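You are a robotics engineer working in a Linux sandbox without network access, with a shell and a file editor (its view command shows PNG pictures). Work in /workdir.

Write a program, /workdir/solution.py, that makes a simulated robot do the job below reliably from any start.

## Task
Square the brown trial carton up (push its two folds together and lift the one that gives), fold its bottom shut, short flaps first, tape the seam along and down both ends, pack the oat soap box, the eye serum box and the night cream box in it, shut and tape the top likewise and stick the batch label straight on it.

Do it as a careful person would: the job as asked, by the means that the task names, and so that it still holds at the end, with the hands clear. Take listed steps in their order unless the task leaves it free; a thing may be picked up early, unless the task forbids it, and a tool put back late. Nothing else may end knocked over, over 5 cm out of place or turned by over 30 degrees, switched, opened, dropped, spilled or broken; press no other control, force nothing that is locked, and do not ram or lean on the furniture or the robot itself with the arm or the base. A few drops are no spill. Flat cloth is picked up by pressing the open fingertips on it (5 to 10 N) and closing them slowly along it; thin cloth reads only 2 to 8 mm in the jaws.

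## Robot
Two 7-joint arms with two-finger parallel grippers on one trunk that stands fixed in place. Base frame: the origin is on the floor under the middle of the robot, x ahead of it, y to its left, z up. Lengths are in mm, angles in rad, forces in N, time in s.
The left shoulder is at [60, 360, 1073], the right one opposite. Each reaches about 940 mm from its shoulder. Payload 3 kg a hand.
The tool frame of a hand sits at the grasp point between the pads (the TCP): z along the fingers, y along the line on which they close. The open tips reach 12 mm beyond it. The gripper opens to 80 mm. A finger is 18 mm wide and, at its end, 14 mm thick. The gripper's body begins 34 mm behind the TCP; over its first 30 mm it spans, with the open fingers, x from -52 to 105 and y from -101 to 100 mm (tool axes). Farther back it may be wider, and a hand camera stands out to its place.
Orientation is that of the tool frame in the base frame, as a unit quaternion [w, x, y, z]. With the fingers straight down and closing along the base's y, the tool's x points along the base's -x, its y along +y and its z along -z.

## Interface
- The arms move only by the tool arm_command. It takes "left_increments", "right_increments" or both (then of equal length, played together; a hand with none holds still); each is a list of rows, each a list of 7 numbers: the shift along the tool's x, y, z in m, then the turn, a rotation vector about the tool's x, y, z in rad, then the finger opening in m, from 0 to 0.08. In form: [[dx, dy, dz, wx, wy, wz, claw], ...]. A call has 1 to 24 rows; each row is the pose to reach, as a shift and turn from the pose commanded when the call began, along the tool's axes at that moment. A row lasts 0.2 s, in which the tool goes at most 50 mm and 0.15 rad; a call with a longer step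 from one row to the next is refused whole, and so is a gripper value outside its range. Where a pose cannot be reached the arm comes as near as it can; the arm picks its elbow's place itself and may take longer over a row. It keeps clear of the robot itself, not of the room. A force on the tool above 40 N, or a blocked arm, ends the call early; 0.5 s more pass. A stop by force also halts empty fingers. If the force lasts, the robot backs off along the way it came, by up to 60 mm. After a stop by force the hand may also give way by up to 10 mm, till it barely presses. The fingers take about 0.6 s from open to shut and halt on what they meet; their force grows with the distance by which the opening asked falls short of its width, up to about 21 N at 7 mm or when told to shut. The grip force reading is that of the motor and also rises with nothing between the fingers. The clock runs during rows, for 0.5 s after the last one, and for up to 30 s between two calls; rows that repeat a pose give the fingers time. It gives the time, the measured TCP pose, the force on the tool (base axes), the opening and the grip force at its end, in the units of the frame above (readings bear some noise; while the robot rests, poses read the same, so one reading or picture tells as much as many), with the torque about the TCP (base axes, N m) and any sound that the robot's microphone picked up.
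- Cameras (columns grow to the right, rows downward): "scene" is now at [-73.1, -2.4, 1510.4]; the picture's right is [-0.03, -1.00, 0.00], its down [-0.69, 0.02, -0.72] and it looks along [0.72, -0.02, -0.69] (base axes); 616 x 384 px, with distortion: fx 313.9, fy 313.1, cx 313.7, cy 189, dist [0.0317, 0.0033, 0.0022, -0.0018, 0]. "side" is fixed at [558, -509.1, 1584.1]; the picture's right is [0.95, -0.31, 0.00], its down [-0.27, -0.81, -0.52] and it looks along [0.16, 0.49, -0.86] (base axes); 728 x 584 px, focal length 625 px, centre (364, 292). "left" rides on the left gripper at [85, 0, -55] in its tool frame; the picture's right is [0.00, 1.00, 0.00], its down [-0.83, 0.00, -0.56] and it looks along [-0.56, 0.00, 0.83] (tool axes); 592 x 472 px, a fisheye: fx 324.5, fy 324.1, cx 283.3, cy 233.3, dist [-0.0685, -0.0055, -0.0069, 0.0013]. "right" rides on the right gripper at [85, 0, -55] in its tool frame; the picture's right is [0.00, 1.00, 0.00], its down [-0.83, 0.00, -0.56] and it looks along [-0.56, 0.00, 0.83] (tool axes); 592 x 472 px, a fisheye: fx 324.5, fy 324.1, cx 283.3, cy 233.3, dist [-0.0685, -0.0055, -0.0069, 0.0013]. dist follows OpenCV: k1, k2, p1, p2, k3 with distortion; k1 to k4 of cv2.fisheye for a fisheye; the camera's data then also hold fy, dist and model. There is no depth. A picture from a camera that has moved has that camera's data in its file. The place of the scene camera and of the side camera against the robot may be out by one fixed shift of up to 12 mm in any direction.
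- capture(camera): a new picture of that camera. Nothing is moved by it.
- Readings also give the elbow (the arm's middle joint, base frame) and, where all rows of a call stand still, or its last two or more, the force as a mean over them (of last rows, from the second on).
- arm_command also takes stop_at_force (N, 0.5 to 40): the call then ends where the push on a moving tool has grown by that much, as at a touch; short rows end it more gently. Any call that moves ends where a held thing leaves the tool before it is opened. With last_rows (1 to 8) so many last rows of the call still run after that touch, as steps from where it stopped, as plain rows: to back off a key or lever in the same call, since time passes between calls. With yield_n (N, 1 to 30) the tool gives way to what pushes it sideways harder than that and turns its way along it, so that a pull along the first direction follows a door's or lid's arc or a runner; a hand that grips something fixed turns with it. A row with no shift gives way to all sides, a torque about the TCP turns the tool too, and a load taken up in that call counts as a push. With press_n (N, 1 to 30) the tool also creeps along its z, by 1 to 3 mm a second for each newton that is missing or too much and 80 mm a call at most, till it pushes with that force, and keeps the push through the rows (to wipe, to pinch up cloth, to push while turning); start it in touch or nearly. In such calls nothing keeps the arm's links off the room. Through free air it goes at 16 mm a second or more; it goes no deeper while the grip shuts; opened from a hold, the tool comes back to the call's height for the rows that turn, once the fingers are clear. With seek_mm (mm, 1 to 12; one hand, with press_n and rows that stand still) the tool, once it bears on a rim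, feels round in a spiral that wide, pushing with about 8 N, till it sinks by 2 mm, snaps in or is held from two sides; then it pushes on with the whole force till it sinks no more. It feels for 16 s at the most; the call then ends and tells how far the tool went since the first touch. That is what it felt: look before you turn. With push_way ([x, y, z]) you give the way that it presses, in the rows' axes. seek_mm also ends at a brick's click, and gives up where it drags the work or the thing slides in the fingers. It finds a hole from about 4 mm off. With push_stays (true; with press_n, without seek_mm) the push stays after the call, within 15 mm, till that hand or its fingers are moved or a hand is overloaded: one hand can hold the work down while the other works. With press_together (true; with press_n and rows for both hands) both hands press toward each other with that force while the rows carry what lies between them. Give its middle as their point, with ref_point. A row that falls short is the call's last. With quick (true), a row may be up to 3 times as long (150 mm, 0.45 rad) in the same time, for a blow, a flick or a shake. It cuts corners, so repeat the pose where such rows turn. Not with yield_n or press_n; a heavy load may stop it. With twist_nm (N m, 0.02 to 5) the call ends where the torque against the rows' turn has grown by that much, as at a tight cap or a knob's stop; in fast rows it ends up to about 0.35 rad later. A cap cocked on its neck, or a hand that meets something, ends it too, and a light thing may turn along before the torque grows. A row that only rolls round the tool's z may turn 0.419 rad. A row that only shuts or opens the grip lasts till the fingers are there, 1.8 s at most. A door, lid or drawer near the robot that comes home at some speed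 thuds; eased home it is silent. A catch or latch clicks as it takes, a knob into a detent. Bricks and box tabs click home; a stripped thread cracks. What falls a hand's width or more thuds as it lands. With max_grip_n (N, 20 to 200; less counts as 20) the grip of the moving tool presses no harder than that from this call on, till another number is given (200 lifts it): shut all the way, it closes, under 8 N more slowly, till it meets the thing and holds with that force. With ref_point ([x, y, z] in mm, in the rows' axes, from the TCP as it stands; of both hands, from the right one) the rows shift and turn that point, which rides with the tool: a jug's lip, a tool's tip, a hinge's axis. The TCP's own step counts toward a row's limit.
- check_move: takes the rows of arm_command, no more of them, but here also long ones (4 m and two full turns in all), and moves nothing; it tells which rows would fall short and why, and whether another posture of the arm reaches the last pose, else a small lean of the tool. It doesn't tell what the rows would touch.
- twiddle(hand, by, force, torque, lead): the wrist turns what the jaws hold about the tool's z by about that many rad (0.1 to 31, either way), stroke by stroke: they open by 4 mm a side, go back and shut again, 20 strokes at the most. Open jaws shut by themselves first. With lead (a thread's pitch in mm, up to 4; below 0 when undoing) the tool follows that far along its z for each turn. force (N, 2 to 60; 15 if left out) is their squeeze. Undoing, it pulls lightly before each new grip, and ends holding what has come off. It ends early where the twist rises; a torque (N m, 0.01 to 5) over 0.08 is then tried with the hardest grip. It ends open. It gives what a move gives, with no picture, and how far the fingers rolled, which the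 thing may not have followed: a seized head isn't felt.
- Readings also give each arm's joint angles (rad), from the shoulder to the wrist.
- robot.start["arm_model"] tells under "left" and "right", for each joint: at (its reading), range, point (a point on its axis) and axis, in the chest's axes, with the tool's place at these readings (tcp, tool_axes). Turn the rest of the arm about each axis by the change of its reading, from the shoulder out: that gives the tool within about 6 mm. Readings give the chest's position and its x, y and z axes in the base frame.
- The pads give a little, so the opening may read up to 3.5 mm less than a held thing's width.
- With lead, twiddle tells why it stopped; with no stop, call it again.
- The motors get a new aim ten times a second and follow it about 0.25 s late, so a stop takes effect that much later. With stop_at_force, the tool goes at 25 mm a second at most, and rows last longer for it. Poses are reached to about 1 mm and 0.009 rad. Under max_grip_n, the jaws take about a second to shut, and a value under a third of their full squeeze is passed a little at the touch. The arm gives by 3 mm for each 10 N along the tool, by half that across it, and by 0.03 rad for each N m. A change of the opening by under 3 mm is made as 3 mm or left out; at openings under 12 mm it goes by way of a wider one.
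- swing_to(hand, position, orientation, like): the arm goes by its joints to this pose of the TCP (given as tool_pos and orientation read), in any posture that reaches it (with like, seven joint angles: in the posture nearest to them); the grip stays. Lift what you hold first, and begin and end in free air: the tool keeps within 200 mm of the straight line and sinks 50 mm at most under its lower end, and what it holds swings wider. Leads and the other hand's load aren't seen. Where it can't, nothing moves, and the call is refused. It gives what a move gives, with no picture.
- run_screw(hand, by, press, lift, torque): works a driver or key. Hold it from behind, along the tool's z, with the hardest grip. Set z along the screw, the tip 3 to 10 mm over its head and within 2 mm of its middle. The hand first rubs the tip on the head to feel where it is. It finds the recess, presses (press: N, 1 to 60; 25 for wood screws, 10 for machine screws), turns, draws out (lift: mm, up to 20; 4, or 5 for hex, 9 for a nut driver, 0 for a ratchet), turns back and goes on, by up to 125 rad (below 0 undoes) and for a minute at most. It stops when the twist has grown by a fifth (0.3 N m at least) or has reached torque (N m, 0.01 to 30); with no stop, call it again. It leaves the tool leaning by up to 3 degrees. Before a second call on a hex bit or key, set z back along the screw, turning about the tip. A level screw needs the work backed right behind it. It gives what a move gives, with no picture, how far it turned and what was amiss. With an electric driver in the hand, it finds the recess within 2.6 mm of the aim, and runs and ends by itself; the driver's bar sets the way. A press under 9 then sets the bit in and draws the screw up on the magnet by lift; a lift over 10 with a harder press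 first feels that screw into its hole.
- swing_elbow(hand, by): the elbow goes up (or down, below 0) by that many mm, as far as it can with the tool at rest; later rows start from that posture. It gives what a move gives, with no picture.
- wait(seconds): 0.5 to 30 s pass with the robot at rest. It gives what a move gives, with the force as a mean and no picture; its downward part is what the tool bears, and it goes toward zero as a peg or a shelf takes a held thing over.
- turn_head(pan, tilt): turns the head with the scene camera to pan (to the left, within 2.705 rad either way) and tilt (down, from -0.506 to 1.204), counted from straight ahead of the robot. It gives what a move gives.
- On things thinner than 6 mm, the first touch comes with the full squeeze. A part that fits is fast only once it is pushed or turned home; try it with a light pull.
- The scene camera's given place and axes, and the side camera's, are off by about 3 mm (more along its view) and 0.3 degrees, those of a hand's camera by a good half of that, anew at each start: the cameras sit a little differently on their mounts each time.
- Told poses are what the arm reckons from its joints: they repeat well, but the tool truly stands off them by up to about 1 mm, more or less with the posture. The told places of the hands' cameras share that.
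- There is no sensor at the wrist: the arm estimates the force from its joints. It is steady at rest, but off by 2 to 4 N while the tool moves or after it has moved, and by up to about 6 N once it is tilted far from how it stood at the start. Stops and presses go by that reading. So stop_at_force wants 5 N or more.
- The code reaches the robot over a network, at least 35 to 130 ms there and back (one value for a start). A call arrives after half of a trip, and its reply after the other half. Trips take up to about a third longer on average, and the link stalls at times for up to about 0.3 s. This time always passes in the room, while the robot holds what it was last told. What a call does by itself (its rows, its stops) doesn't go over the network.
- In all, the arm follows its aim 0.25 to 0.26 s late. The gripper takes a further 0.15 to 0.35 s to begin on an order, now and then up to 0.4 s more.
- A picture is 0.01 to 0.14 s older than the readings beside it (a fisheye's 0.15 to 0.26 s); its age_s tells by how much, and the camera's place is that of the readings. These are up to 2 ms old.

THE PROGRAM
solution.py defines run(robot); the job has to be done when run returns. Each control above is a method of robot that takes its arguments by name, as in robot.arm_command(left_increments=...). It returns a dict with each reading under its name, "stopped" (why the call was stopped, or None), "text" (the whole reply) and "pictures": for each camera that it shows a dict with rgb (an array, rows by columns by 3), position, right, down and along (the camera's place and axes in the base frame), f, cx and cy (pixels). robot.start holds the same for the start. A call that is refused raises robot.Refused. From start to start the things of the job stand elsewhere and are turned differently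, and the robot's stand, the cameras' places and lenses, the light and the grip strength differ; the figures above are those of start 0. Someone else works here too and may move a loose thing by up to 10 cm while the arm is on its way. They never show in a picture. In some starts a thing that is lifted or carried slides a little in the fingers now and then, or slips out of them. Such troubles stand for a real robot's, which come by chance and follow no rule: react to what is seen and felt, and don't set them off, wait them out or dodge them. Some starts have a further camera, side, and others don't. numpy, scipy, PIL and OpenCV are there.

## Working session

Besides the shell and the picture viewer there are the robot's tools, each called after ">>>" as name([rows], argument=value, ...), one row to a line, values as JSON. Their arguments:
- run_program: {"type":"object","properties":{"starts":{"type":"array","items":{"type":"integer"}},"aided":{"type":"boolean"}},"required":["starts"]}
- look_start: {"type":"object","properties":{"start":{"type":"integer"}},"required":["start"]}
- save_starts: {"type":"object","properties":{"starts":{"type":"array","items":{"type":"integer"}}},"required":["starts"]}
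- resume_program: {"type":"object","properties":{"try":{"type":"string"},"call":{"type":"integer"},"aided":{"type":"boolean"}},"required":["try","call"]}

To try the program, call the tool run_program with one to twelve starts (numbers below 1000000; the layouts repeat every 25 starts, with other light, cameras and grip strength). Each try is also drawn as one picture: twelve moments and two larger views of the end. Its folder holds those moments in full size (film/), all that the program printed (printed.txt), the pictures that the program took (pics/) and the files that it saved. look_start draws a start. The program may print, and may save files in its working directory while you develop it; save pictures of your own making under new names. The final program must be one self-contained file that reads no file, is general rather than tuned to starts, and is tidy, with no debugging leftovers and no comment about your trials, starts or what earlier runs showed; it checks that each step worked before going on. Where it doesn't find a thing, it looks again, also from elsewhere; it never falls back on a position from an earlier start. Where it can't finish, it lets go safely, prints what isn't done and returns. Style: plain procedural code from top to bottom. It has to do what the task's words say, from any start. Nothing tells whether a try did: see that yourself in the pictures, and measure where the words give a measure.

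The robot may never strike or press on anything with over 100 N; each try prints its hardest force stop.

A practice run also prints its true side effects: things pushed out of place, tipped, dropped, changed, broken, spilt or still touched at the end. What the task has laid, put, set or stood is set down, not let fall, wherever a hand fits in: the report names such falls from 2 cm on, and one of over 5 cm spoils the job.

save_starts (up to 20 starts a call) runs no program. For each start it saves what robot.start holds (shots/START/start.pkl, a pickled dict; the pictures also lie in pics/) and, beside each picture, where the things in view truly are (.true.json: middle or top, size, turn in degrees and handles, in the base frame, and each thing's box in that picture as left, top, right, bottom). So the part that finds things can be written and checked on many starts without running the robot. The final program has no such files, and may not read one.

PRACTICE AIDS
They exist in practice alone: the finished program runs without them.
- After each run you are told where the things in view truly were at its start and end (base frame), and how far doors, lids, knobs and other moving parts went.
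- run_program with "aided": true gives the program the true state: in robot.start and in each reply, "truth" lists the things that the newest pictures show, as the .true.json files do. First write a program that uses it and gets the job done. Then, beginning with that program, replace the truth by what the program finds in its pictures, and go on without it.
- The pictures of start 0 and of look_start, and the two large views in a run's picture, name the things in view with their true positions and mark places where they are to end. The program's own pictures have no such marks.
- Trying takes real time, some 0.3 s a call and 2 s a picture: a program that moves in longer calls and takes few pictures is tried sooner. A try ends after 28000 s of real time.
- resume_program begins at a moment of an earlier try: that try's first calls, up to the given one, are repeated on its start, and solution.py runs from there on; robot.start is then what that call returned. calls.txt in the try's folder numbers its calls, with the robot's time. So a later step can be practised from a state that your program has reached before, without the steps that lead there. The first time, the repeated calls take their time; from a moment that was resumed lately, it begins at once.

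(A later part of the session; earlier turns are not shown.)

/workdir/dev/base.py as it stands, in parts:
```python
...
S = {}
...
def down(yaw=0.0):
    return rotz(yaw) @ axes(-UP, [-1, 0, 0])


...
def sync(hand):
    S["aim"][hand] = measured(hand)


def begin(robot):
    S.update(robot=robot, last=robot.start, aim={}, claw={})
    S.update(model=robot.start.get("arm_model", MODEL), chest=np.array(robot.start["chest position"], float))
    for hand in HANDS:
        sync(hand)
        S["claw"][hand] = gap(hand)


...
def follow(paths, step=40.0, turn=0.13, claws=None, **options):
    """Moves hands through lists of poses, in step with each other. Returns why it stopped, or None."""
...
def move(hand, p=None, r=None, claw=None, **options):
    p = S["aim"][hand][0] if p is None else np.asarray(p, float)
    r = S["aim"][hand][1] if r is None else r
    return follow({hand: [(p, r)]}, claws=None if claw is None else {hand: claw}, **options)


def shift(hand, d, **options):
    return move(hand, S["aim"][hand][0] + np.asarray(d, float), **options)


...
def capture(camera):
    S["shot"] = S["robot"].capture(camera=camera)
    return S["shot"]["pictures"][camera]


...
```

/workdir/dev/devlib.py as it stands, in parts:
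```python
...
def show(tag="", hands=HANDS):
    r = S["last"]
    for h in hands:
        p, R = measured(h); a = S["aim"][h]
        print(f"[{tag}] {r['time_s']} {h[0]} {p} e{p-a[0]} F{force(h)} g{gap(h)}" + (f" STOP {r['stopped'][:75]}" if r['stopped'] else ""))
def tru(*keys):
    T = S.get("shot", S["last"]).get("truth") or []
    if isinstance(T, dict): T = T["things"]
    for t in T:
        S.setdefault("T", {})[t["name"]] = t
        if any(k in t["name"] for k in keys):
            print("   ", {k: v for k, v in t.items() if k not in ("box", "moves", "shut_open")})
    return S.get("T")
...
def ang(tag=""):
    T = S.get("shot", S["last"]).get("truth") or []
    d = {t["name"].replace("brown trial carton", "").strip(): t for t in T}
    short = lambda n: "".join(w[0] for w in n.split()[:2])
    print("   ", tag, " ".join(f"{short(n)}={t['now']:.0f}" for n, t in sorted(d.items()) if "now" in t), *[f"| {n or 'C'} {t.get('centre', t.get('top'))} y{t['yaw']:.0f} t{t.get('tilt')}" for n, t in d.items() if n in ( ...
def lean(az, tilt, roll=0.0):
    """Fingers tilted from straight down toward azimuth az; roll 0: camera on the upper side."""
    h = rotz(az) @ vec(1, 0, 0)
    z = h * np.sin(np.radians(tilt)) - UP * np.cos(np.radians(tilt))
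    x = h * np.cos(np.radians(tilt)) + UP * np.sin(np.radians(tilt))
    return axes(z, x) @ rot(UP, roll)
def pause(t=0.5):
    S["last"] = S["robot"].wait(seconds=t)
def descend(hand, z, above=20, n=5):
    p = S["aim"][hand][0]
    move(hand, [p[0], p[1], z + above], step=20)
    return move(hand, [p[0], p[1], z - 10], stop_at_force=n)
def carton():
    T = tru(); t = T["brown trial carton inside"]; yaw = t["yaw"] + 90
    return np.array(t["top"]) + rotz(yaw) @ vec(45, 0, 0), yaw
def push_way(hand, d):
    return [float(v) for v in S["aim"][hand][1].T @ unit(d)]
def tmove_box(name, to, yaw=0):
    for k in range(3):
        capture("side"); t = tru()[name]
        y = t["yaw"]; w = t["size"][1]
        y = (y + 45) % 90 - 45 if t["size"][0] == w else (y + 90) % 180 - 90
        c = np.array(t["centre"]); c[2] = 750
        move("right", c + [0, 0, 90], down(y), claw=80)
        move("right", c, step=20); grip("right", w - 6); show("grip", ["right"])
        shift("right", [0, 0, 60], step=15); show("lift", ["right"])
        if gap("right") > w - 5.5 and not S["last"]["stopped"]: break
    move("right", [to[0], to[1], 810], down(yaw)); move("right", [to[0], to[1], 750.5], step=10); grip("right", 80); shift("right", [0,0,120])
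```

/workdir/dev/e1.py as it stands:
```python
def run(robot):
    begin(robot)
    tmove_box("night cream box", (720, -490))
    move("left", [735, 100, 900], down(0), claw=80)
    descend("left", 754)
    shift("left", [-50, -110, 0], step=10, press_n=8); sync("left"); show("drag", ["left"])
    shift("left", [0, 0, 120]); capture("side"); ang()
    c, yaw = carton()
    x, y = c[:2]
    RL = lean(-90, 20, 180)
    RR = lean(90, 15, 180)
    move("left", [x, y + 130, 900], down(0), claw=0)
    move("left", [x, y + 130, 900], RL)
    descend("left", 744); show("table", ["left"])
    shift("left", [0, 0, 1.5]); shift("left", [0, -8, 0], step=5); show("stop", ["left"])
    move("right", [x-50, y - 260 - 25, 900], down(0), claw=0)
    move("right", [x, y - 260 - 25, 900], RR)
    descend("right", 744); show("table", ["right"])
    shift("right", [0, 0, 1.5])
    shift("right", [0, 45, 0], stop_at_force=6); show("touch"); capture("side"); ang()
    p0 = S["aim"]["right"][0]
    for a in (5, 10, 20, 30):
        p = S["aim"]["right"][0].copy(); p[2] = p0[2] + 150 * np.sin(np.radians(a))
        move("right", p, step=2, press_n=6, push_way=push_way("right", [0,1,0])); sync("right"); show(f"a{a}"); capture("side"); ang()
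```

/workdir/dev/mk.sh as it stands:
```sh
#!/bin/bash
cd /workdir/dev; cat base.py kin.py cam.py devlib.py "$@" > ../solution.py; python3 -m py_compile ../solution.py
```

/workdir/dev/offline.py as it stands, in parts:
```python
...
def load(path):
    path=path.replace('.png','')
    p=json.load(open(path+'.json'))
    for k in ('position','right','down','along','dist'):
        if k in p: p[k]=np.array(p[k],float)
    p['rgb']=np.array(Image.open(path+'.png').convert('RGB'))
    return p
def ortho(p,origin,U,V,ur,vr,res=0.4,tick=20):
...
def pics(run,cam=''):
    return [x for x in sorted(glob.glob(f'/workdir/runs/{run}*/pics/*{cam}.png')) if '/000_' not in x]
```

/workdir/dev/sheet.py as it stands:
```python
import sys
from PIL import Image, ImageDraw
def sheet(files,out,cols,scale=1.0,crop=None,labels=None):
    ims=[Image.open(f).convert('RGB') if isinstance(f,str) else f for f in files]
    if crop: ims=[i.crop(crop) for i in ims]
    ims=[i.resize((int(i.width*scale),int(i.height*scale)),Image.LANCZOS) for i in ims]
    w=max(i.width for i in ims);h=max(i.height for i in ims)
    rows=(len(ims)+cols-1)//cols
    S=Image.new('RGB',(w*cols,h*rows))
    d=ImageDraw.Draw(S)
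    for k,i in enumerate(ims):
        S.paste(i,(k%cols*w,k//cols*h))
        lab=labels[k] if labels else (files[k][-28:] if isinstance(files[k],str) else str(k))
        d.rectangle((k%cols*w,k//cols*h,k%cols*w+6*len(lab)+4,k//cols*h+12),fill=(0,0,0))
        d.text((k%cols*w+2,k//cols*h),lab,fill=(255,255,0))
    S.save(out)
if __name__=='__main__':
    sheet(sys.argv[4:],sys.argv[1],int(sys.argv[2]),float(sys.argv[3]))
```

>>> run_program(starts=[0], aided=true)

```text
start 0: the program ran to its end; ended at 16 s after 9 calls; force stops 0; side effects: none; picture: runs/011_start0/film.png
truly, at the start (base frame, mm): brown trial carton middle [735.0, 105.0, 732.0], turned -90.0 degrees; oat soap box middle [609.0, -346.0, 745.0], turned 164.0 degrees; brown trial carton inside top [690.0, 105.0, 808.0], turned -90.0 degrees; eye serum box middle [826.0, -206.0, 747.0], turned -142.0 degrees; night cream box middle [751.0, -374.0, 750.0], turned -60.0 degrees; batch label middle [675.0, 315.0, 805.0], turned -90.0 degrees; label feeder middle [701.0, 315.0, 767.0], turned -90.0 degrees; brown trial carton left bottom flap middle [650.0, 140.0, 738.0], turned to 0.0 degrees (shut 90.0, open 0.0); brown trial carton left wall middle [735.0, 140.0, 738.0], turned to 2.0 degrees (shut 90.0, open 0.0); brown trial carton front bottom flap middle [646.0, 105.0, 732.0], turned to 0.0 degrees (shut 90.0, open 0.0); blue tape gun middle [764.0, 469.0, 759.0], turned 10.0 degrees; brown trial carton left top flap middle [820.0, 140.0, 738.0], turned to 0.0 degrees (shut 90.0, open 0.0); brown trial carton right bottom flap middle [650.0, -80.0, 734.0], turned to -0.0 degrees (shut 90.0, open 0.0); brown trial carton back bottom flap middle [646.0, -45.0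, 741.0], turned to 0.0 degrees (shut 90.0, open 0.0); brown trial carton front top flap middle [824.0, 105.0, 732.0], turned to 0.0 degrees (shut 90.0, open 0.0); brown trial carton right wall middle [735.0, -80.0, 734.0], turned to 2.0 degrees (shut 90.0, open 0.0)
truly, at the end (base frame, mm): brown trial carton middle [735.0, 105.0, 732.0], turned -90.0 degrees; oat soap box middle [609.0, -346.0, 745.0], turned 164.0 degrees; brown trial carton inside top [690.0, 105.0, 808.0], turned -90.0 degrees; eye serum box middle [826.0, -206.0, 747.0], turned -142.0 degrees; night cream box middle [751.0, -374.0, 750.0], turned -60.0 degrees; batch label middle [675.0, 315.0, 805.0], turned -90.0 degrees; brown trial carton left bottom flap middle [650.0, 140.0, 738.0], turned to 0.0 degrees (shut 90.0, open 0.0); brown trial carton front bottom flap middle [646.0, 105.0, 732.0], turned to 0.0 degrees (shut 90.0, open 0.0); label feeder middle [701.0, 315.0, 767.0], turned -90.0 degrees; brown trial carton left wall middle [735.0, 140.0, 738.0], turned to 2.0 degrees (shut 90.0, open 0.0); brown trial carton back bottom flap middle [646.0, -45.0, 741.0], turned to 0.0 degrees (shut 90.0, open 0.0); brown trial carton right bottom flap middle [650.0, -80.0, 734.0], turned to -0.0 degrees (shut 90.0, open 0.0); brown trial carton left top flap middle [820.0, 140.0, 738.0], turned to 0.0 degrees (shut 90.0, open 0.0); brown trial carton back wall middle [735.0, -45.0, 741.0], turned to 178.0 degrees (shut 90.0, open 0.0); brown trial carton front top flap middle [824.0, 105.0, 732.0], turned to 0.0 degrees (shut 90.0, open 0.0); brown trial carton right wall middle [735.0, -80.0, 734.0], turned to 2.0 degrees (shut 90.0, open 0.0)
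truly, parts that move: brown trial carton left bottom flap turns from 90 (shut) to 0 (open) degrees: 0 at the start, 0 to 0 on the way, 0 at the end; brown trial carton left wall turns from 90 (shut) to 0 (open) degrees: 2 at the start, 2 to 2 on the way, 2 at the end; brown trial carton front bottom flap turns from 90 (shut) to 0 (open) degrees: 0 at the start, 0 to 0 on the way, 0 at the end; brown trial carton left top flap turns from 90 (shut) to 0 (open) degrees: 0 at the start, 0 to 0 on the way, 0 at the end; brown trial carton right bottom flap turns from 90 (shut) to 0 (open) degrees: -0 at the start, -0 to -0 on the way, -0 at the end; brown trial carton back bottom flap turns from 90 (shut) to 0 (open) degrees: 0 at the start, 0 to 0 on the way, 0 at the end; brown trial carton front top flap turns from 90 (shut) to 0 (open) degrees: 0 at the start, 0 to 0 on the way, 0 at the end; brown trial carton right wall turns from 90 (shut) to 0 (open) degrees: 2 at the start, 2 to 2 on the way, 2 at the end
[ 500.   -36.8 1099.4] [[ 0.  -1.   0. ]
 [-0.6  0.   0.8]
 [-0.8  0.  -0.6]]
[] 6.8 l [500.3 199.8 999.8] e[ 0.3 -0.2 -0.2] F[-1.2  0.   1.6] g30.0
[] 6.8 r [ 499.8  -76.8 1099.7] e[-0.2 -0.   0.3] F[ 2.  -1.8  0.9] g80.0
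[] 10.0 l [500.4 199.9 999.6] e[ 0.4 -0.1 -0.4] F[-0.5 -0.5  1.3] g30.0
[] 10.0 r [ 499.9  -77.2 1099.5] e[-0.1 -0.4  0.1] F[ 1.8 -1.7  1. ] g80.0
[] 16.3 l [500.5 200.2 999.9] e[ 0.5  0.2 -0.1] F[-0.9  0.   2.2] g79.8
[] 16.3 r [ 499.8  -77.1 1099.5] e[-0.2 -0.3  0.1] F[ 1.4 -0.7  0.2] g80.0
```

```bash
cd /workdir/dev; python3 - <<'E'
exec(open('offline.py').read())
ims=[ortho(load(f),[500,200,1000],[1,0,0],[0,0,1],(-140,140),(300,-30),0.45,20) for f in pics('011','right')]
sheet(ims,'/tmp/a.png',3,1.0)
E
```

```text
(no output)
```

View /tmp/a.png

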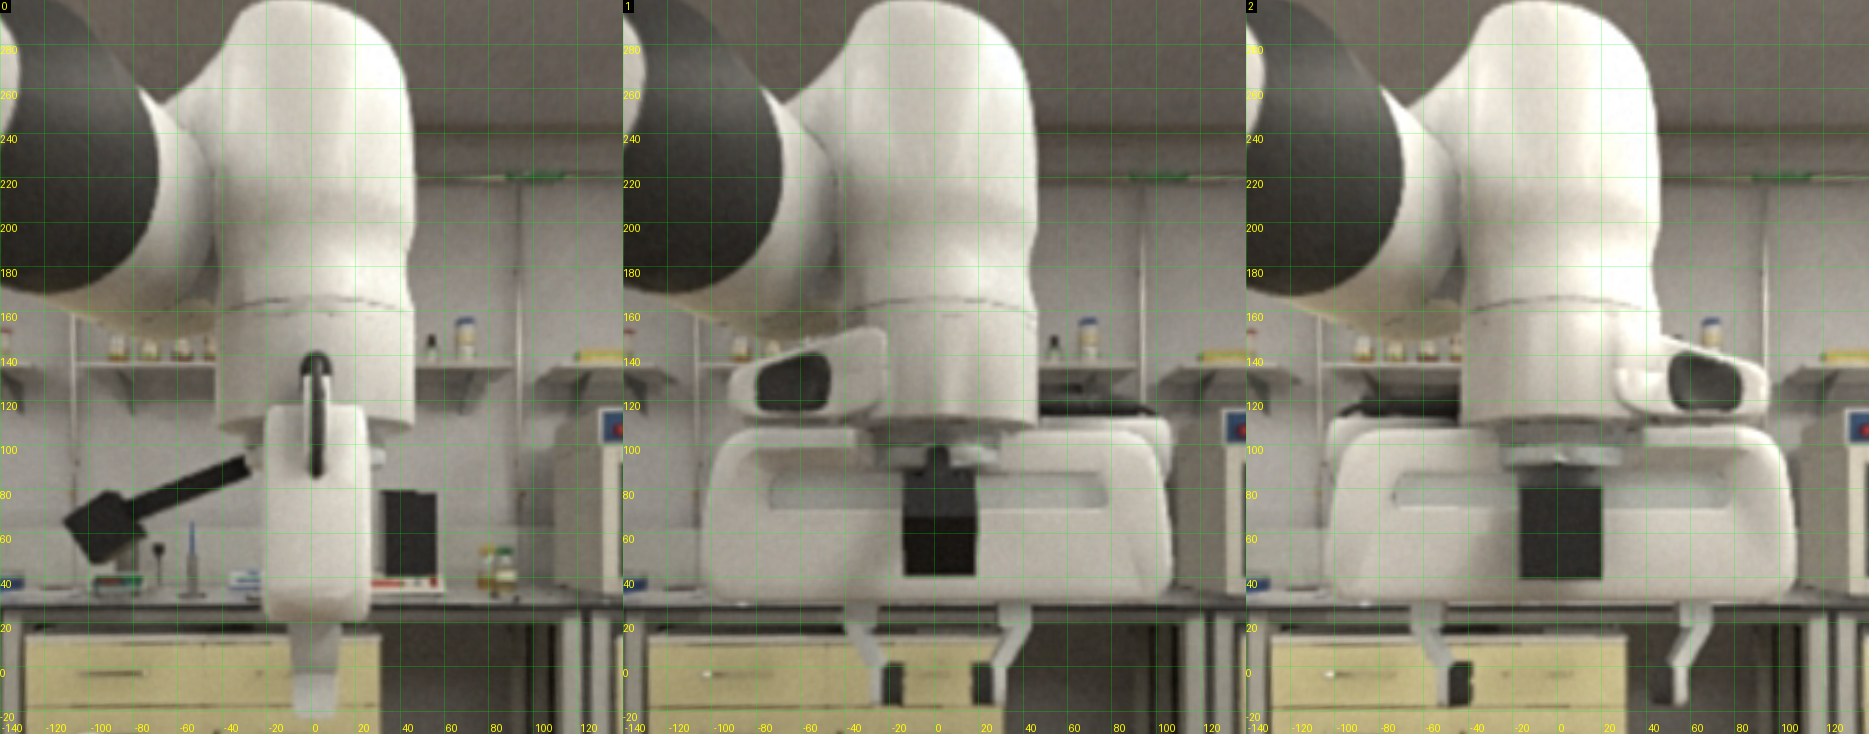

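```bash
cd /workdir/dev
python3 - <<'E'
s=open('e1.py').read()
s=s.replace('shift("left", [-50, -110, 0]','shift("left", [-50, -140, 0]').replace('RR = lean(90, 15, 180)','RR = lean(90, 15, 0)').replace('RL = lean(-90, 20, 180)','RL = lean(-90, 15, 180)')
s=s.replace('''    move("left", [735, 100, 900], down(0), claw=80)''','''    tmove_box("eye serum box", (790, -450), 90)
    move("left", [735, 100, 900], down(0), claw=80)''').replace('(720, -490))','(700, -500))')
open('e1.py','w').write(s)
s=open('devlib.py').read()
s=s.replace('''        move("right", c + [0, 0, 90], down(y), claw=80)
        move("right", c, step=20)''','''        move("right", c + [0, 0, 90], down(y), claw=80)
        move("right", c, step=15)''')
open('devlib.py','w').write(s)
E
./mk.sh e1.py
```

```text
(no output)
```

>>> run_program(starts=[2], aided=true)

```text
start 2: the program ran to its end; ended at 73 s after 45 calls; force stops 0; side effects: tc carton right is still touched; tc carton back is still touched; tc carton left is still touched; picture: runs/012_start2/film.png
truly, at the start (base frame, mm): brown trial carton middle [735.0, 105.0, 732.0], turned -90.0 degrees; oat soap box middle [617.0, -418.0, 745.0], turned -3.0 degrees; brown trial carton inside top [690.0, 105.0, 808.0], turned -90.0 degrees; eye serum box middle [833.0, -316.0, 747.0], turned 118.0 degrees; night cream box middle [730.0, -294.0, 750.0], turned 59.0 degrees; batch label middle [675.0, 315.0, 805.0], turned -90.0 degrees; brown trial carton left bottom flap middle [650.0, 140.0, 738.0], turned to 0.0 degrees (shut 90.0, open 0.0); brown trial carton front bottom flap middle [646.0, 105.0, 732.0], turned to 0.0 degrees (shut 90.0, open 0.0); label feeder middle [701.0, 315.0, 767.0],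 turned -90.0 degrees; brown trial carton left wall middle [735.0, 140.0, 738.0], turned to 2.0 degrees (shut 90.0, open 0.0); brown trial carton back bottom flap middle [646.0, -45.0, 741.0], turned to 0.0 degrees (shut 90.0, open 0.0); brown trial carton right bottom flap middle [650.0, -80.0, 734.0], turned to -0.0 degrees (shut 90.0, open 0.0); brown trial carton back wall middle [735.0, -45.0, 741.0], turned to 178.0 degrees (shut 90.0, open 0.0); brown trial carton left top flap middle [820.0, 140.0, 738.0], turned to 0.0 degrees (shut 90.0, open 0.0); brown trial carton front top flap middle [824.0, 105.0, 732.0], turned to 0.0 degrees (shut 90.0, open 0.0)
truly, at the end (base frame, mm): oat soap box middle [617.0, -418.0, 745.0], turned -3.0 degrees; brown trial carton inside top [639.0, -7.0, 828.0], turned -90.0 degrees; eye serum box middle [790.0, -450.0, 747.0], turned -90.0 degrees; night cream box middle [700.0, -500.0, 750.0], turned 90.0 degrees; batch label middle [675.0, 315.0, 805.0], turned -90.0 degrees; brown trial carton left wall middle [683.0, 14.0, 753.0], turned to 2.0 degrees (shut 90.0, open 0.0); brown trial carton left top flap middle [768.0, 14.0, 753.0], turned to 0.0 degrees (shut 90.0, open 0.0); brown trial carton left bottom flap middle [599.0, 14.0, 753.0], turned to 0.0 degrees (shut 90.0, open 0.0); brown trial carton back wall middle [684.0, -167.0, 791.0], turned to 178.0 degrees (shut 90.0, open 0.0); brown trial carton right bottom flap middle [599.0, -203.0, 792.0], turned to -0.0 degrees (shut 90.0, open 0.0); brown trial carton front top flap middle [772.0, -21.0, 753.0], turned to 0.0 degrees (shut 90.0, open 0.0); brown trial carton front bottom flap middle [595.0, -22.0, 753.0], turned to 0.0 degrees (shut 90.0, open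 0.0); brown trial carton back top flap middle [773.0, -167.0, 791.0], turned to 0.0 degrees (shut 90.0, open 0.0); brown trial carton back bottom flap middle [595.0, -167.0, 791.0], turned to 0.0 degrees (shut 90.0, open 0.0); label feeder middle [701.0, 315.0, 767.0], turned -90.0 degrees; blue tape gun middle [764.0, 469.0, 759.0], turned 10.0 degrees
truly, parts that move: brown trial carton left bottom flap turns from 90 (shut) to 0 (open) degrees: 0 at the start, 0 to 0 on the way, 0 at the end; brown trial carton front bottom flap turns from 90 (shut) to 0 (open) degrees: 0 at the start, 0 to 0 on the way, 0 at the end; brown trial carton left wall turns from 90 (shut) to 0 (open) degrees: 2 at the start, 2 to 2 on the way, 2 at the end; brown trial carton back bottom flap turns from 90 (shut) to 0 (open) degrees: 0 at the start, 0 to 0 on the way, 0 at the end; brown trial carton right bottom flap turns from 90 (shut) to 0 (open) degrees: -0 at the start, -0 to -0 on the way, -0 at the end; brown trial carton back wall turns from 90 (shut) to 0 (open) degrees: 178 at the start, 178 to 178 on the way, 178 at the end; brown trial carton left top flap turns from 90 (shut) to 0 (open) degrees: 0 at the start, 0 to 0 on the way, 0 at the end; brown trial carton front top flap turns from 90 (shut) to 0 (open) degrees: 0 at the start, 0 to 0 on the way, 0 at the end
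[grip] 5.4 r [ 730.  -294.5  749.9] e[ 0.  -0.5 -0.1] F[ 0.5 -0.4  1.8] g50.7
[lift] 6.8 r [ 729.8 -294.6  809.8] e[-0.2 -0.6 -0.2] F[ 0.7  1.6 -0.9] g50.7
[grip] 18.6 r [ 833.5 -315.8  750.2] e[0.5 0.2 0.2] F[ 1.  -1.7  0.4] g33.3
[lift] 20.0 r [ 832.8 -316.2  809.8] e[-0.2 -0.2 -0.2] F[-0.7 -0.2 -0.8] g33.3
[drag] 39.1 l [687.8 -39.6 754.7] e[0. 0. 0.] F[0.3 4.4 7.3] g79.5
     bb=0 bt=0 bw=178 fb=0 ft=0 lb=0 lt=0 lw=2 rb=-0 | C [686.0, -27.0, 732.0] y-86 t0 | inside [641.0, -30.0, 808.0] y-86 tNone
[table] 48.5 l [684.  103.4 744.2] e[0. 0. 0.] F[-0.3  0.3  0.3] g0.0 STOP stopped in row 1 (left hand): the force on the tool changed by as much as w
[stop] 50.2 l [684.   95.  745.8] e[ 0.  -0.4  0.1] F[-0.5  1.4  0. ] g0.0
[table] 60.2 r [ 685.1 -312.7  744.2] e[0. 0. 0.] F[ 0.4  0.3 -0.7] g0.0 STOP stopped in row 1 (right hand): the force on the tool changed by as much as 
[touch] 62.6 l [684.   96.5 745.4] e[ 0.   1.1 -0.3] F[-0.9  0.9  0.2] g0.0 STOP stopped in row 2 (right hand): the force on the tool changed by as much as 
[touch] 62.6 r [ 686.2 -296.5  745.4] e[0. 0. 0.] F[-2.   0.1  0.3] g0.0 STOP stopped in row 2 (right hand): the force on the tool changed by as much as 
     bb=0 bt=0 bw=178 fb=0 ft=0 lb=0 lt=0 lw=2 rb=-0 | inside [640.0, -26.0, 808.0] y-89 tNone
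[a5] 64.7 l [685.3  98.9 746. ] e[1.3 3.5 0.3] F[-0.7  5.1  0.5] g0.0
[a5] 64.7 r [ 686.5 -293.1  758.7] e[0. 0. 0.] F[-0.8 -5.  -3. ] g0.0
     bb=0 bt=0 bw=178 fb=0 ft=0 lb=0 lt=0 lw=2 rb=-0 | inside [639.0, -20.0, 812.0] y-90 tNone
[a10] 66.7 l [685.3  99.1 746. ] e[1.3 3.7 0.3] F[-0.7  5.6  0.7] g0.0
[a10] 66.7 r [ 686.3 -292.1  771.5] e[0. 0. 0.] F[-0.1 -3.9 -0.2] g0.0
     bb=0 bt=0 bw=178 fb=0 ft=0 lb=0 lt=0 lw=2 rb=-0 | inside [639.0, -18.0, 815.0] y-90 tNone
[a20] 70.0 l [685.1  98.9 745.8] e[1.1 3.5 0.1] F[-1.1  5.4  0.8] g0.0
[a20] 70.0 r [ 686.2 -289.6  796.5] e[0. 0. 0.] F[-0.9 -5.9 -0.8] g0.0
     bb=0 bt=0 bw=178 fb=0 ft=0 lb=0 lt=0 lw=2 rb=-0 | inside [639.0, -12.0, 822.0] y-90 tNone
[a30] 73.0 l [684.9  98.4 745.4] e[ 0.9  3.  -0.3] F[-0.7  4.1  0.4] g0.0
[a30] 73.0 r [ 686.1 -286.3  820.4] e[0. 0. 0.] F[ 0.5 -5.1 -0.1] g0.0
     bb=0 bt=0 bw=178 fb=0 ft=0 lb=0 lt=0 lw=2 rb=-0 | inside [639.0, -7.0, 828.0] y-90 tNone
```

```bash
cd /workdir/dev; grep -n "62\.[67] s" ../runs/012_start2/calls.txt; cat > e2.py <<'E'
def run(robot):
    begin(robot)
    S["claw"].update(left=0, right=0)
    p0 = S["aim"]["right"][0]
    for n, dz in ((6, 4), (10, 0), (14, 0), (18, 0), (22, 0), (26, 0)):
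        p = S["aim"]["right"][0] + [0, 0, dz]
        follow({"right": [(p, S["aim"]["right"][1])] * 6}, step=2, press_n=n, push_way=push_way("right", [0,1,0])); sync("right"); show(f"n{n}"); capture("side"); ang()
        if tru()["brown trial carton left wall"]["now"] > 4: break
    for k in range(4):
        p = S["aim"]["right"][0] + [0, 0, 12]
        move("right", p, step=2, press_n=n, push_way=push_way("right", [0,1,0])); sync("right"); show(f"up"); capture("side"); ang()
E
./mk.sh e2.py
```

```text
36:36 62.6 s arm_command
37:37 62.7 s capture
```

>>> resume_program(try="012_start2", call=36, aided=true)

```text
start 2: the program ran to its end; ended at 81 s after 20 calls; force stops 0; side effects: tc carton right is still touched; tc carton back is still touched; tc carton left is still touched; picture: runs/013_start2/film.png
truly, at the start (base frame, mm): brown trial carton middle [735.0, 105.0, 732.0], turned -90.0 degrees; oat soap box middle [617.0, -418.0, 745.0], turned -3.0 degrees; brown trial carton inside top [690.0, 105.0, 808.0], turned -90.0 degrees; eye serum box middle [833.0, -316.0, 747.0], turned 118.0 degrees; night cream box middle [730.0, -294.0, 750.0], turned 59.0 degrees; batch label middle [675.0, 315.0, 805.0], turned -90.0 degrees; brown trial carton left bottom flap middle [650.0, 140.0, 738.0], turned to 0.0 degrees (shut 90.0, open 0.0); brown trial carton front bottom flap middle [646.0, 105.0, 732.0], turned to 0.0 degrees (shut 90.0, open 0.0); label feeder middle [701.0, 315.0, 767.0], turned -90.0 degrees; brown trial carton left wall middle [735.0, 140.0, 738.0], turned to 2.0 degrees (shut 90.0, open 0.0); brown trial carton back bottom flap middle [646.0, -45.0, 741.0], turned to 0.0 degrees (shut 90.0,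 open 0.0); brown trial carton right bottom flap middle [650.0, -80.0, 734.0], turned to -0.0 degrees (shut 90.0, open 0.0); brown trial carton back wall middle [735.0, -45.0, 741.0], turned to 178.0 degrees (shut 90.0, open 0.0); brown trial carton left top flap middle [820.0, 140.0, 738.0], turned to 0.0 degrees (shut 90.0, open 0.0); brown trial carton front top flap middle [824.0, 105.0, 732.0], turned to 0.0 degrees (shut 90.0, open 0.0)
truly, at the end (base frame, mm): oat soap box middle [617.0, -418.0, 745.0], turned -3.0 degrees; brown trial carton inside top [641.0, 46.0, 823.0], turned -90.0 degrees; eye serum box middle [790.0, -450.0, 747.0], turned -90.0 degrees; night cream box middle [700.0, -500.0, 750.0], turned 90.0 degrees; batch label middle [675.0, 315.0, 805.0], turned -90.0 degrees; brown trial carton left wall middle [686.0, 71.0, 748.0], turned to 2.1 degrees (shut 90.0, open 0.0); brown trial carton left top flap middle [771.0, 70.0, 748.0], turned to 0.0 degrees (shut 90.0, open 0.0); brown trial carton left bottom flap middle [601.0, 71.0, 748.0], turned to 0.0 degrees (shut 90.0, open 0.0); brown trial carton front top flap middle [774.0, 34.0, 747.0], turned to 0.0 degrees (shut 90.0, open 0.0); brown trial carton front bottom flap middle [597.0, 35.0, 747.0], turned to 0.0 degrees (shut 90.0, open 0.0); brown trial carton back wall middle [685.0, -112.0, 776.0], turned to 178.0 degrees (shut 90.0, open 0.0); brown trial carton right bottom flap middle [600.0, -147.0, 775.0], turned to -0.0 degrees (shut 90.0, open 0.0); brown trial carton back top flap middle [774.0, -113.0, 776.0], turned to 0.0 degrees (shut 90.0, open 0.0); brown trial carton back bottom flap middle [596.0, -112.0, 776.0], turned to 0.0 degrees (shut 90.0, open 0.0);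 label feeder middle [701.0, 315.0, 767.0], turned -90.0 degrees; blue tape gun middle [764.0, 469.0, 759.0], turned 10.0 degrees
truly, parts that move: brown trial carton left bottom flap turns from 90 (shut) to 0 (open) degrees: 0 at the start, 0 to 0 on the way, 0 at the end; brown trial carton front bottom flap turns from 90 (shut) to 0 (open) degrees: 0 at the start, 0 to 0 on the way, 0 at the end; brown trial carton left wall turns from 90 (shut) to 0 (open) degrees: 2 at the start, 2 to 2.2 on the way, 2.1 at the end; brown trial carton back bottom flap turns from 90 (shut) to 0 (open) degrees: 0 at the start, 0 to 0 on the way, 0 at the end; brown trial carton right bottom flap turns from 90 (shut) to 0 (open) degrees: -0 at the start, -0 to -0 on the way, -0 at the end; brown trial carton back wall turns from 90 (shut) to 0 (open) degrees: 178 at the start, 177.8 to 178 on the way, 178 at the end; brown trial carton left top flap turns from 90 (shut) to 0 (open) degrees: 0 at the start, 0 to 0 on the way, 0 at the end; brown trial carton front top flap turns from 90 (shut) to 0 (open) degrees: 0 at the start, 0 to 0 on the way, 0 at the end
[n6] 64.6 l [685.4  99.4 746.1] e[1.3 2.9 0.8] F[-0.8  4.9  0.8] g0.0
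[n6] 64.6 r [ 685.9 -292.9  749.7] e[0. 0. 0.] F[-1.8 -5.3 -1.3] g0.0
     bb=0 bt=0 bw=178 fb=0 ft=0 lb=0 lt=0 lw=2 rb=-0 | inside [639.0, -22.0, 809.0] y-90 tNone
[n10] 66.5 l [685.9 100.8 746.5] e[1.8 4.3 1.2] F[-0.3  7.6  2. ] g0.0
[n10] 66.5 r [ 685.9 -291.3  750.2] e[0. 0. 0.] F[-1.8 -8.8 -0.7] g0.0
     bb=0 bt=0 bw=178 fb=0 ft=0 lb=0 lt=0 lw=2 rb=-0 | inside [639.0, -20.0, 809.0] y-90 tNone
[n14] 68.3 l [686.3 100.5 748.8] e[2.2 4.  3.5] F[-1.7  7.   5.1] g0.0
[n14] 68.3 r [ 686.2 -284.5  750.4] e[0. 0. 0.] F[ -0.5 -10.1  -1.6] g0.0
     bb=0 bt=0 bw=178 fb=0 ft=0 lb=0 lt=0 lw=2 rb=-0 | inside [639.0, -13.0, 809.0] y-90 tNone
[n18] 70.2 l [686.9 101.7 749.8] e[2.8 5.2 4.5] F[-1.5  9.3  7. ] g0.0
[n18] 70.2 r [ 686.2 -278.3  749.8] e[0. 0. 0.] F[ -0.6 -15.1  -0.6] g0.0
     bb=0 bt=0 bw=178 fb=0 ft=0 lb=0 lt=0 lw=2 rb=-0 | inside [639.0, -7.0, 809.0] y-90 tNone
[n22] 72.0 l [687.8 103.  750.8] e[3.7 6.5 5.5] F[-1.6 11.3  8.3] g0.0
[n22] 72.0 r [ 686.3 -271.9  750.3] e[0. 0. 0.] F[ -0.3 -18.5  -1.3] g0.0
     bb=0 bt=0 bw=178 fb=0 ft=0 lb=0 lt=0 lw=2 rb=-0 | inside [640.0, -1.0, 809.0] y-90 tNone
[n26] 73.9 l [687.6 101.1 751.7] e[3.5 4.6 6.4] F[-0.8  9.4 10.2] g0.0
[n26] 73.9 r [ 685.9 -257.5  749.5] e[0. 0. 0.] F[ -0.3 -15.3   0.4] g0.0
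     bb=0 bt=0 bw=178 fb=0 ft=0 lb=0 lt=0 lw=2 rb=-0 | inside [640.0, 14.0, 809.0] y-90 tNone
[up] 75.8 l [688.  102.7 753. ] e[3.9 6.2 7.7] F[-1.2 12.6 12.9] g0.0
[up] 75.8 r [ 686.2 -244.   761.6] e[0. 0. 0.] F[ -1.9 -18.   -2.3] g0.0
     bb=0 bt=0 bw=178 fb=0 ft=0 lb=0 lt=0 lw=2 rb=-0 | inside [640.0, 29.0, 812.0] y-90 tNone
[up] 77.6 l [689.1 104.7 754.5] e[5.  8.2 9.2] F[-1.4 16.5 16.2] g0.0
[up] 77.6 r [ 687.1 -237.3  774.6] e[0. 0. 0.] F[  1.4 -22.6   0.1] g0.0
     bb=0 bt=0 bw=178 fb=0 ft=0 lb=0 lt=0 lw=2 rb=-0 | inside [641.0, 38.0, 816.0] y-90 tNone
[up] 79.5 l [689.3 105.5 755.3] e[ 5.2  9.  10. ] F[-1.8 17.9 18.1] g0.0
[up] 79.5 r [ 686.7 -234.4  786. ] e[0. 0. 0.] F[ -1.  -23.8  -0.7] g0.0
     bb=0 bt=0 bw=178 fb=0 ft=0 lb=0 lt=0 lw=2 rb=-0 | inside [641.0, 42.0, 819.0] y-90 tNone
[up] 81.4 l [689.3 106.  756.5] e[ 5.2  9.5 11.2] F[-2.4 19.4 20.4] g0.0
[up] 81.4 r [ 686.8 -232.3  799.2] e[0. 0. 0.] F[ -0.4 -24.4  -0.9] g0.0
     bb=0 bt=0 bw=178 fb=0 ft=0 lb=0 lt=0 lw=2 rb=-0 | inside [641.0, 46.0, 823.0] y-90 tNone
```

```bash
cd /workdir/dev; grep -n " 4[01]\.[0-9] s" ../runs/012_start2/calls.txt; cat > e2.py <<'E'
def run(robot):
    begin(robot)
    capture("side"); c, yaw = carton()
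    x, y = c[:2]
    RL = lean(-90, 0, 180)
    RR = lean(90, 0, 0)
    move("left", [x, y + 130, 900], down(0), claw=0)
    move("left", [x, y + 130, 900], RL)
    descend("left", 744); show("table", ["left"])
    shift("left", [0, 0, 0.5]); shift("left", [0, -8, 0], step=5); show("stop", ["left"])
    move("right", [x-50, y - 260 - 25, 900], down(0), claw=0)
    move("right", [x, y - 260 - 25, 900], RR)
    descend("right", 744); show("table", ["right"])
    shift("right", [0, 0, 1.5])
    shift("right", [0, 45, 0], stop_at_force=6); show("touch"); capture("side"); ang()
    for n, dz in ((8, 3), (12, 0), (16, 0), (20, 0), (25, 0), (30, 0)):
        p = S["aim"]["right"][0] + [0, 0, dz]
        follow({"right": [(p, S["aim"]["right"][1])] * 6}, step=2, press_n=n, push_way=push_way("right", [0,1,0])); sync("right"); show(f"n{n}"); capture("side"); ang()
        if tru()["brown trial carton left wall"]["now"] > 4: break
    for k in range(4):
        p = S["aim"]["right"][0] + [0, 0, 12]
        move("right", p, step=2, press_n=n, push_way=push_way("right", [0,1,0])); sync("right"); show(f"up"); capture("side"); ang()
E
./mk.sh e2.py
```

```text
23:23 40.2 s arm_command
24:24 40.3 s capture
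25:25 41.7 s arm_command
```

>>> resume_program(try="012_start2", call=23, aided=true)

```text
start 2: the program ran to its end; ended at 84 s after 34 calls; force stops 0; side effects: tc carton right is still touched; tc carton left is still touched; picture: runs/014_start2/film.png
truly, at the start (base frame, mm): brown trial carton middle [735.0, 105.0, 732.0], turned -90.0 degrees; oat soap box middle [617.0, -418.0, 745.0], turned -3.0 degrees; brown trial carton inside top [690.0, 105.0, 808.0], turned -90.0 degrees; eye serum box middle [833.0, -316.0, 747.0], turned 118.0 degrees; night cream box middle [730.0, -294.0, 750.0], turned 59.0 degrees; batch label middle [675.0, 315.0, 805.0], turned -90.0 degrees; brown trial carton left bottom flap middle [650.0, 140.0, 738.0], turned to 0.0 degrees (shut 90.0, open 0.0); brown trial carton front bottom flap middle [646.0, 105.0, 732.0], turned to 0.0 degrees (shut 90.0, open 0.0); label feeder middle [701.0, 315.0, 767.0], turned -90.0 degrees; brown trial carton left wall middle [735.0, 140.0, 738.0], turned to 2.0 degrees (shut 90.0, open 0.0); brown trial carton back bottom flap middle [646.0, -45.0, 741.0], turned to 0.0 degrees (shut 90.0, open 0.0); brown trial carton right bottom flap middle [650.0, -80.0, 734.0], turned to -0.0 degrees (shut 90.0, open 0.0); brown trial carton back wall middle [735.0, -45.0, 741.0], turned to 178.0 degrees (shut 90.0, open 0.0); brown trial carton left top flap middle [820.0, 140.0, 738.0], turned to 0.0 degrees (shut 90.0, open 0.0); brown trial carton front top flap middle [824.0, 105.0, 732.0], turned to 0.0 degrees (shut 90.0, open 0.0)
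truly, at the end (base frame, mm): oat soap box middle [617.0, -418.0, 745.0], turned -3.0 degrees; brown trial carton inside top [656.0, -7.0, 809.0], turned -90.0 degrees; eye serum box middle [790.0, -450.0, 747.0], turned -90.0 degrees; night cream box middle [700.0, -500.0, 750.0], turned 90.0 degrees; batch label middle [675.0, 315.0, 805.0], turned -90.0 degrees; brown trial carton left wall middle [700.0, 35.0, 765.0], turned to 22.8 degrees (shut 90.0, open 0.0); brown trial carton left bottom flap middle [616.0, 34.0, 765.0], turned to 0.0 degrees (shut 90.0, open 0.0); brown trial carton right bottom flap middle [617.0, -187.0, 761.0], turned to -0.0 degrees (shut 90.0, open 0.0); brown trial carton back wall middle [702.0, -145.0, 794.0], turned to 157.2 degrees (shut 90.0, open 0.0); brown trial carton left top flap middle [785.0, 35.0, 765.0], turned to 0.0 degrees (shut 90.0, open 0.0); brown trial carton back bottom flap middle [613.0, -145.0, 794.0], turned to 0.0 degrees (shut 90.0, open 0.0); brown trial carton front bottom flap middle [612.0, -7.0, 732.0], turned to 0.0 degrees (shut 90.0, open 0.0); brown trial carton front top flap middle [790.0, -6.0, 732.0], turned to 0.0 degrees (shut 90.0, open 0.0); brown trial carton back top flap middle [790.0, -144.0, 794.0], turned to 0.0 degrees (shut 90.0, open 0.0); label feeder middle [701.0, 315.0, 767.0], turned -90.0 degrees; blue tape gun middle [764.0, 469.0, 759.0], turned 10.0 degrees
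truly, parts that move: brown trial carton left bottom flap turns from 90 (shut) to 0 (open) degrees: 0 at the start, 0 to 0 on the way, 0 at the end; brown trial carton front bottom flap turns from 90 (shut) to 0 (open) degrees: 0 at the start, 0 to 0 on the way, 0 at the end; brown trial carton left wall turns from 90 (shut) to 0 (open) degrees: 2 at the start, 2 to 22.8 on the way, 22.8 at the end; brown trial carton back bottom flap turns from 90 (shut) to 0 (open) degrees: 0 at the start, 0 to 0 on the way, 0 at the end; brown trial carton right bottom flap turns from 90 (shut) to 0 (open) degrees: -0 at the start, -0 to -0 on the way, -0 at the end; brown trial carton back wall turns from 90 (shut) to 0 (open) degrees: 178 at the start, 157.2 to 178 on the way, 157.2 at the end; brown trial carton left top flap turns from 90 (shut) to 0 (open) degrees: 0 at the start, 0 to 0 on the way, 0 at the end; brown trial carton front top flap turns from 90 (shut) to 0 (open) degrees: 0 at the start, 0 to 0 on the way, 0 at the end
 bb=0 bt=0 bw=178 fb=0 ft=0 lb=0 lt=0 lw=2 rb=-0 | inside [642.0, -25.0, 809.0] y-86 tNone
[n8] 66.8 l [686.8 100.6 743. ] e[1.5 6.1 0. ] F[0.5 6.9 0.8] g0.0
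[n8] 66.8 r [ 685.7 -287.8  745.9] e[0. 0. 0.] F[-0.4 -6.5 -1.8] g0.0
     bb=0 bt=0 bw=178 fb=0 ft=0 lb=0 lt=0 lw=2 rb=-0 | inside [642.0, -21.0, 809.0] y-86 tNone
[n12] 68.7 l [687.4 102.8 742.9] e[ 2.1  8.3 -0.1] F[-0.1 11.   1.3] g0.0
[n12] 68.7 r [ 685.6 -285.   746.1] e[0. 0. 0.] F[  0.1 -10.1  -2. ] g0.0
     bb=0 bt=0 bw=178 fb=0 ft=0 lb=0 lt=0 lw=2 rb=-0 | inside [642.0, -18.0, 809.0] y-87 tNone
[n16] 70.5 l [687.3 105.1 742.6] e[ 2.  10.6 -0.4] F[-0.4 13.8  1.9] g0.0
[n16] 70.5 r [ 685.9 -281.8  746.5] e[0. 0. 0.] F[  0.  -16.2  -1.7] g0.0
     bb=0 bt=0 bw=178 fb=0 ft=0 lb=0 lt=0 lw=2 rb=-0 | inside [652.0, -14.0, 809.0] y-89 tNone
[n20] 72.4 l [687.8 106.3 742.4] e[ 2.5 11.8 -0.6] F[-0.3 16.1  2.4] g0.0
[n20] 72.4 r [ 685.8 -280.7  746.3] e[0. 0. 0.] F[  0.9 -19.4  -2.3] g0.0
     bb=0 bt=0 bw=178 fb=0 ft=0 lb=0 lt=0 lw=2 rb=-0 | inside [653.0, -12.0, 809.0] y-89 tNone
[n25] 74.2 l [688.3 108.5 742.6] e[ 3.  14.  -0.4] F[-0.4 20.1  2.5] g0.0
[n25] 74.2 r [ 685.8 -277.9  746.5] e[0. 0. 0.] F[  0.4 -23.4  -0.2] g0.0
     bb=0 bt=0 bw=178 fb=0 ft=0 lb=0 lt=0 lw=2 rb=-0 | inside [655.0, -10.0, 808.0] y-90 tNone
[n30] 76.1 l [688.9 111.7 742.6] e[ 3.6 17.2 -0.4] F[-0.4 25.4  3.5] g0.0
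[n30] 76.1 r [ 686.3 -274.9  746.5] e[0. 0. 0.] F[ -0.4 -28.8  -1.4] g0.0
     bb=0 bt=0 bw=178 fb=0 ft=0 lb=0 lt=0 lw=2 rb=-0 | inside [656.0, -7.0, 808.0] y-90 tNone
[up] 78.0 l [689.  112.2 742.7] e[ 3.7 17.7 -0.3] F[-0.4 26.3  3.8] g0.0
[up] 78.0 r [ 686.5 -273.4  758.7] e[0. 0. 0.] F[  1.4 -29.1   1. ] g0.0
     bb=0 bt=0 bw=173 fb=0 ft=0 lb=0 lt=0 lw=7 rb=-0 | inside [656.0, -6.0, 808.0] y-90 tNone
[up] 79.8 l [689.  112.3 742.7] e[ 3.7 17.8 -0.3] F[-0.2 26.4  3.6] g0.0
[up] 79.8 r [ 686.2 -271.6  771.6] e[0. 0. 0.] F[  0.2 -28.5   1.7] g0.0
     bb=0 bt=0 bw=168 fb=0 ft=0 lb=0 lt=0 lw=12 rb=-0 | inside [656.0, -7.0, 808.0] y-90 tNone
[up] 81.7 l [688.9 112.5 742.6] e[ 3.6 18.  -0.4] F[-0.4 26.9  3.6] g0.0
[up] 81.7 r [ 686.3 -268.5  784.4] e[0. 0. 0.] F[ -0.3 -27.2   3.8] g0.0
     bb=0 bt=0 bw=163 fb=0 ft=0 lb=0 lt=0 lw=17 rb=-0 | inside [656.0, -7.0, 808.0] y-90 tNone
[up] 83.6 l [688.8 112.2 742.6] e[ 3.5 17.7 -0.4] F[-0.7 26.6  3.7] g0.0
[up] 83.6 r [ 686.6 -264.1  797.8] e[0. 0. 0.] F[ -0.2 -28.8   7.8] g0.0
     bb=0 bt=0 bw=157 fb=0 ft=0 lb=0 lt=0 lw=23 rb=-0 | inside [656.0, -7.0, 809.0] y-90 tNone
```

```bash
cd /workdir/dev
tail -2 ../runs/014_start2/calls.txt; cat > e2.py <<'E'
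def run(robot):
    begin(robot)
    S["claw"].update(left=0, right=0)
    for k in range(3):
        p = S["aim"]["right"][0] + [0, 5, 14]
        move("right", p, step=3, press_n=12, push_way=push_way("right", [0,1,0])); sync("right"); show(f"up"); capture("side"); ang()
    sync("left")
    shift("right", [0, -60, 0], step=5); capture("side"); ang("released"); pause(3); show(); capture("side"); ang("3s")
    shift("right", [0, -30, 60]); shift("left", [0, 30, 0]); shift("left", [0, 0, 150]); pause(5); capture("side"); ang(); capture("scene")
E
./mk.sh e2.py
```

```text
56 83.6 s arm_command
57 83.6 s capture
```

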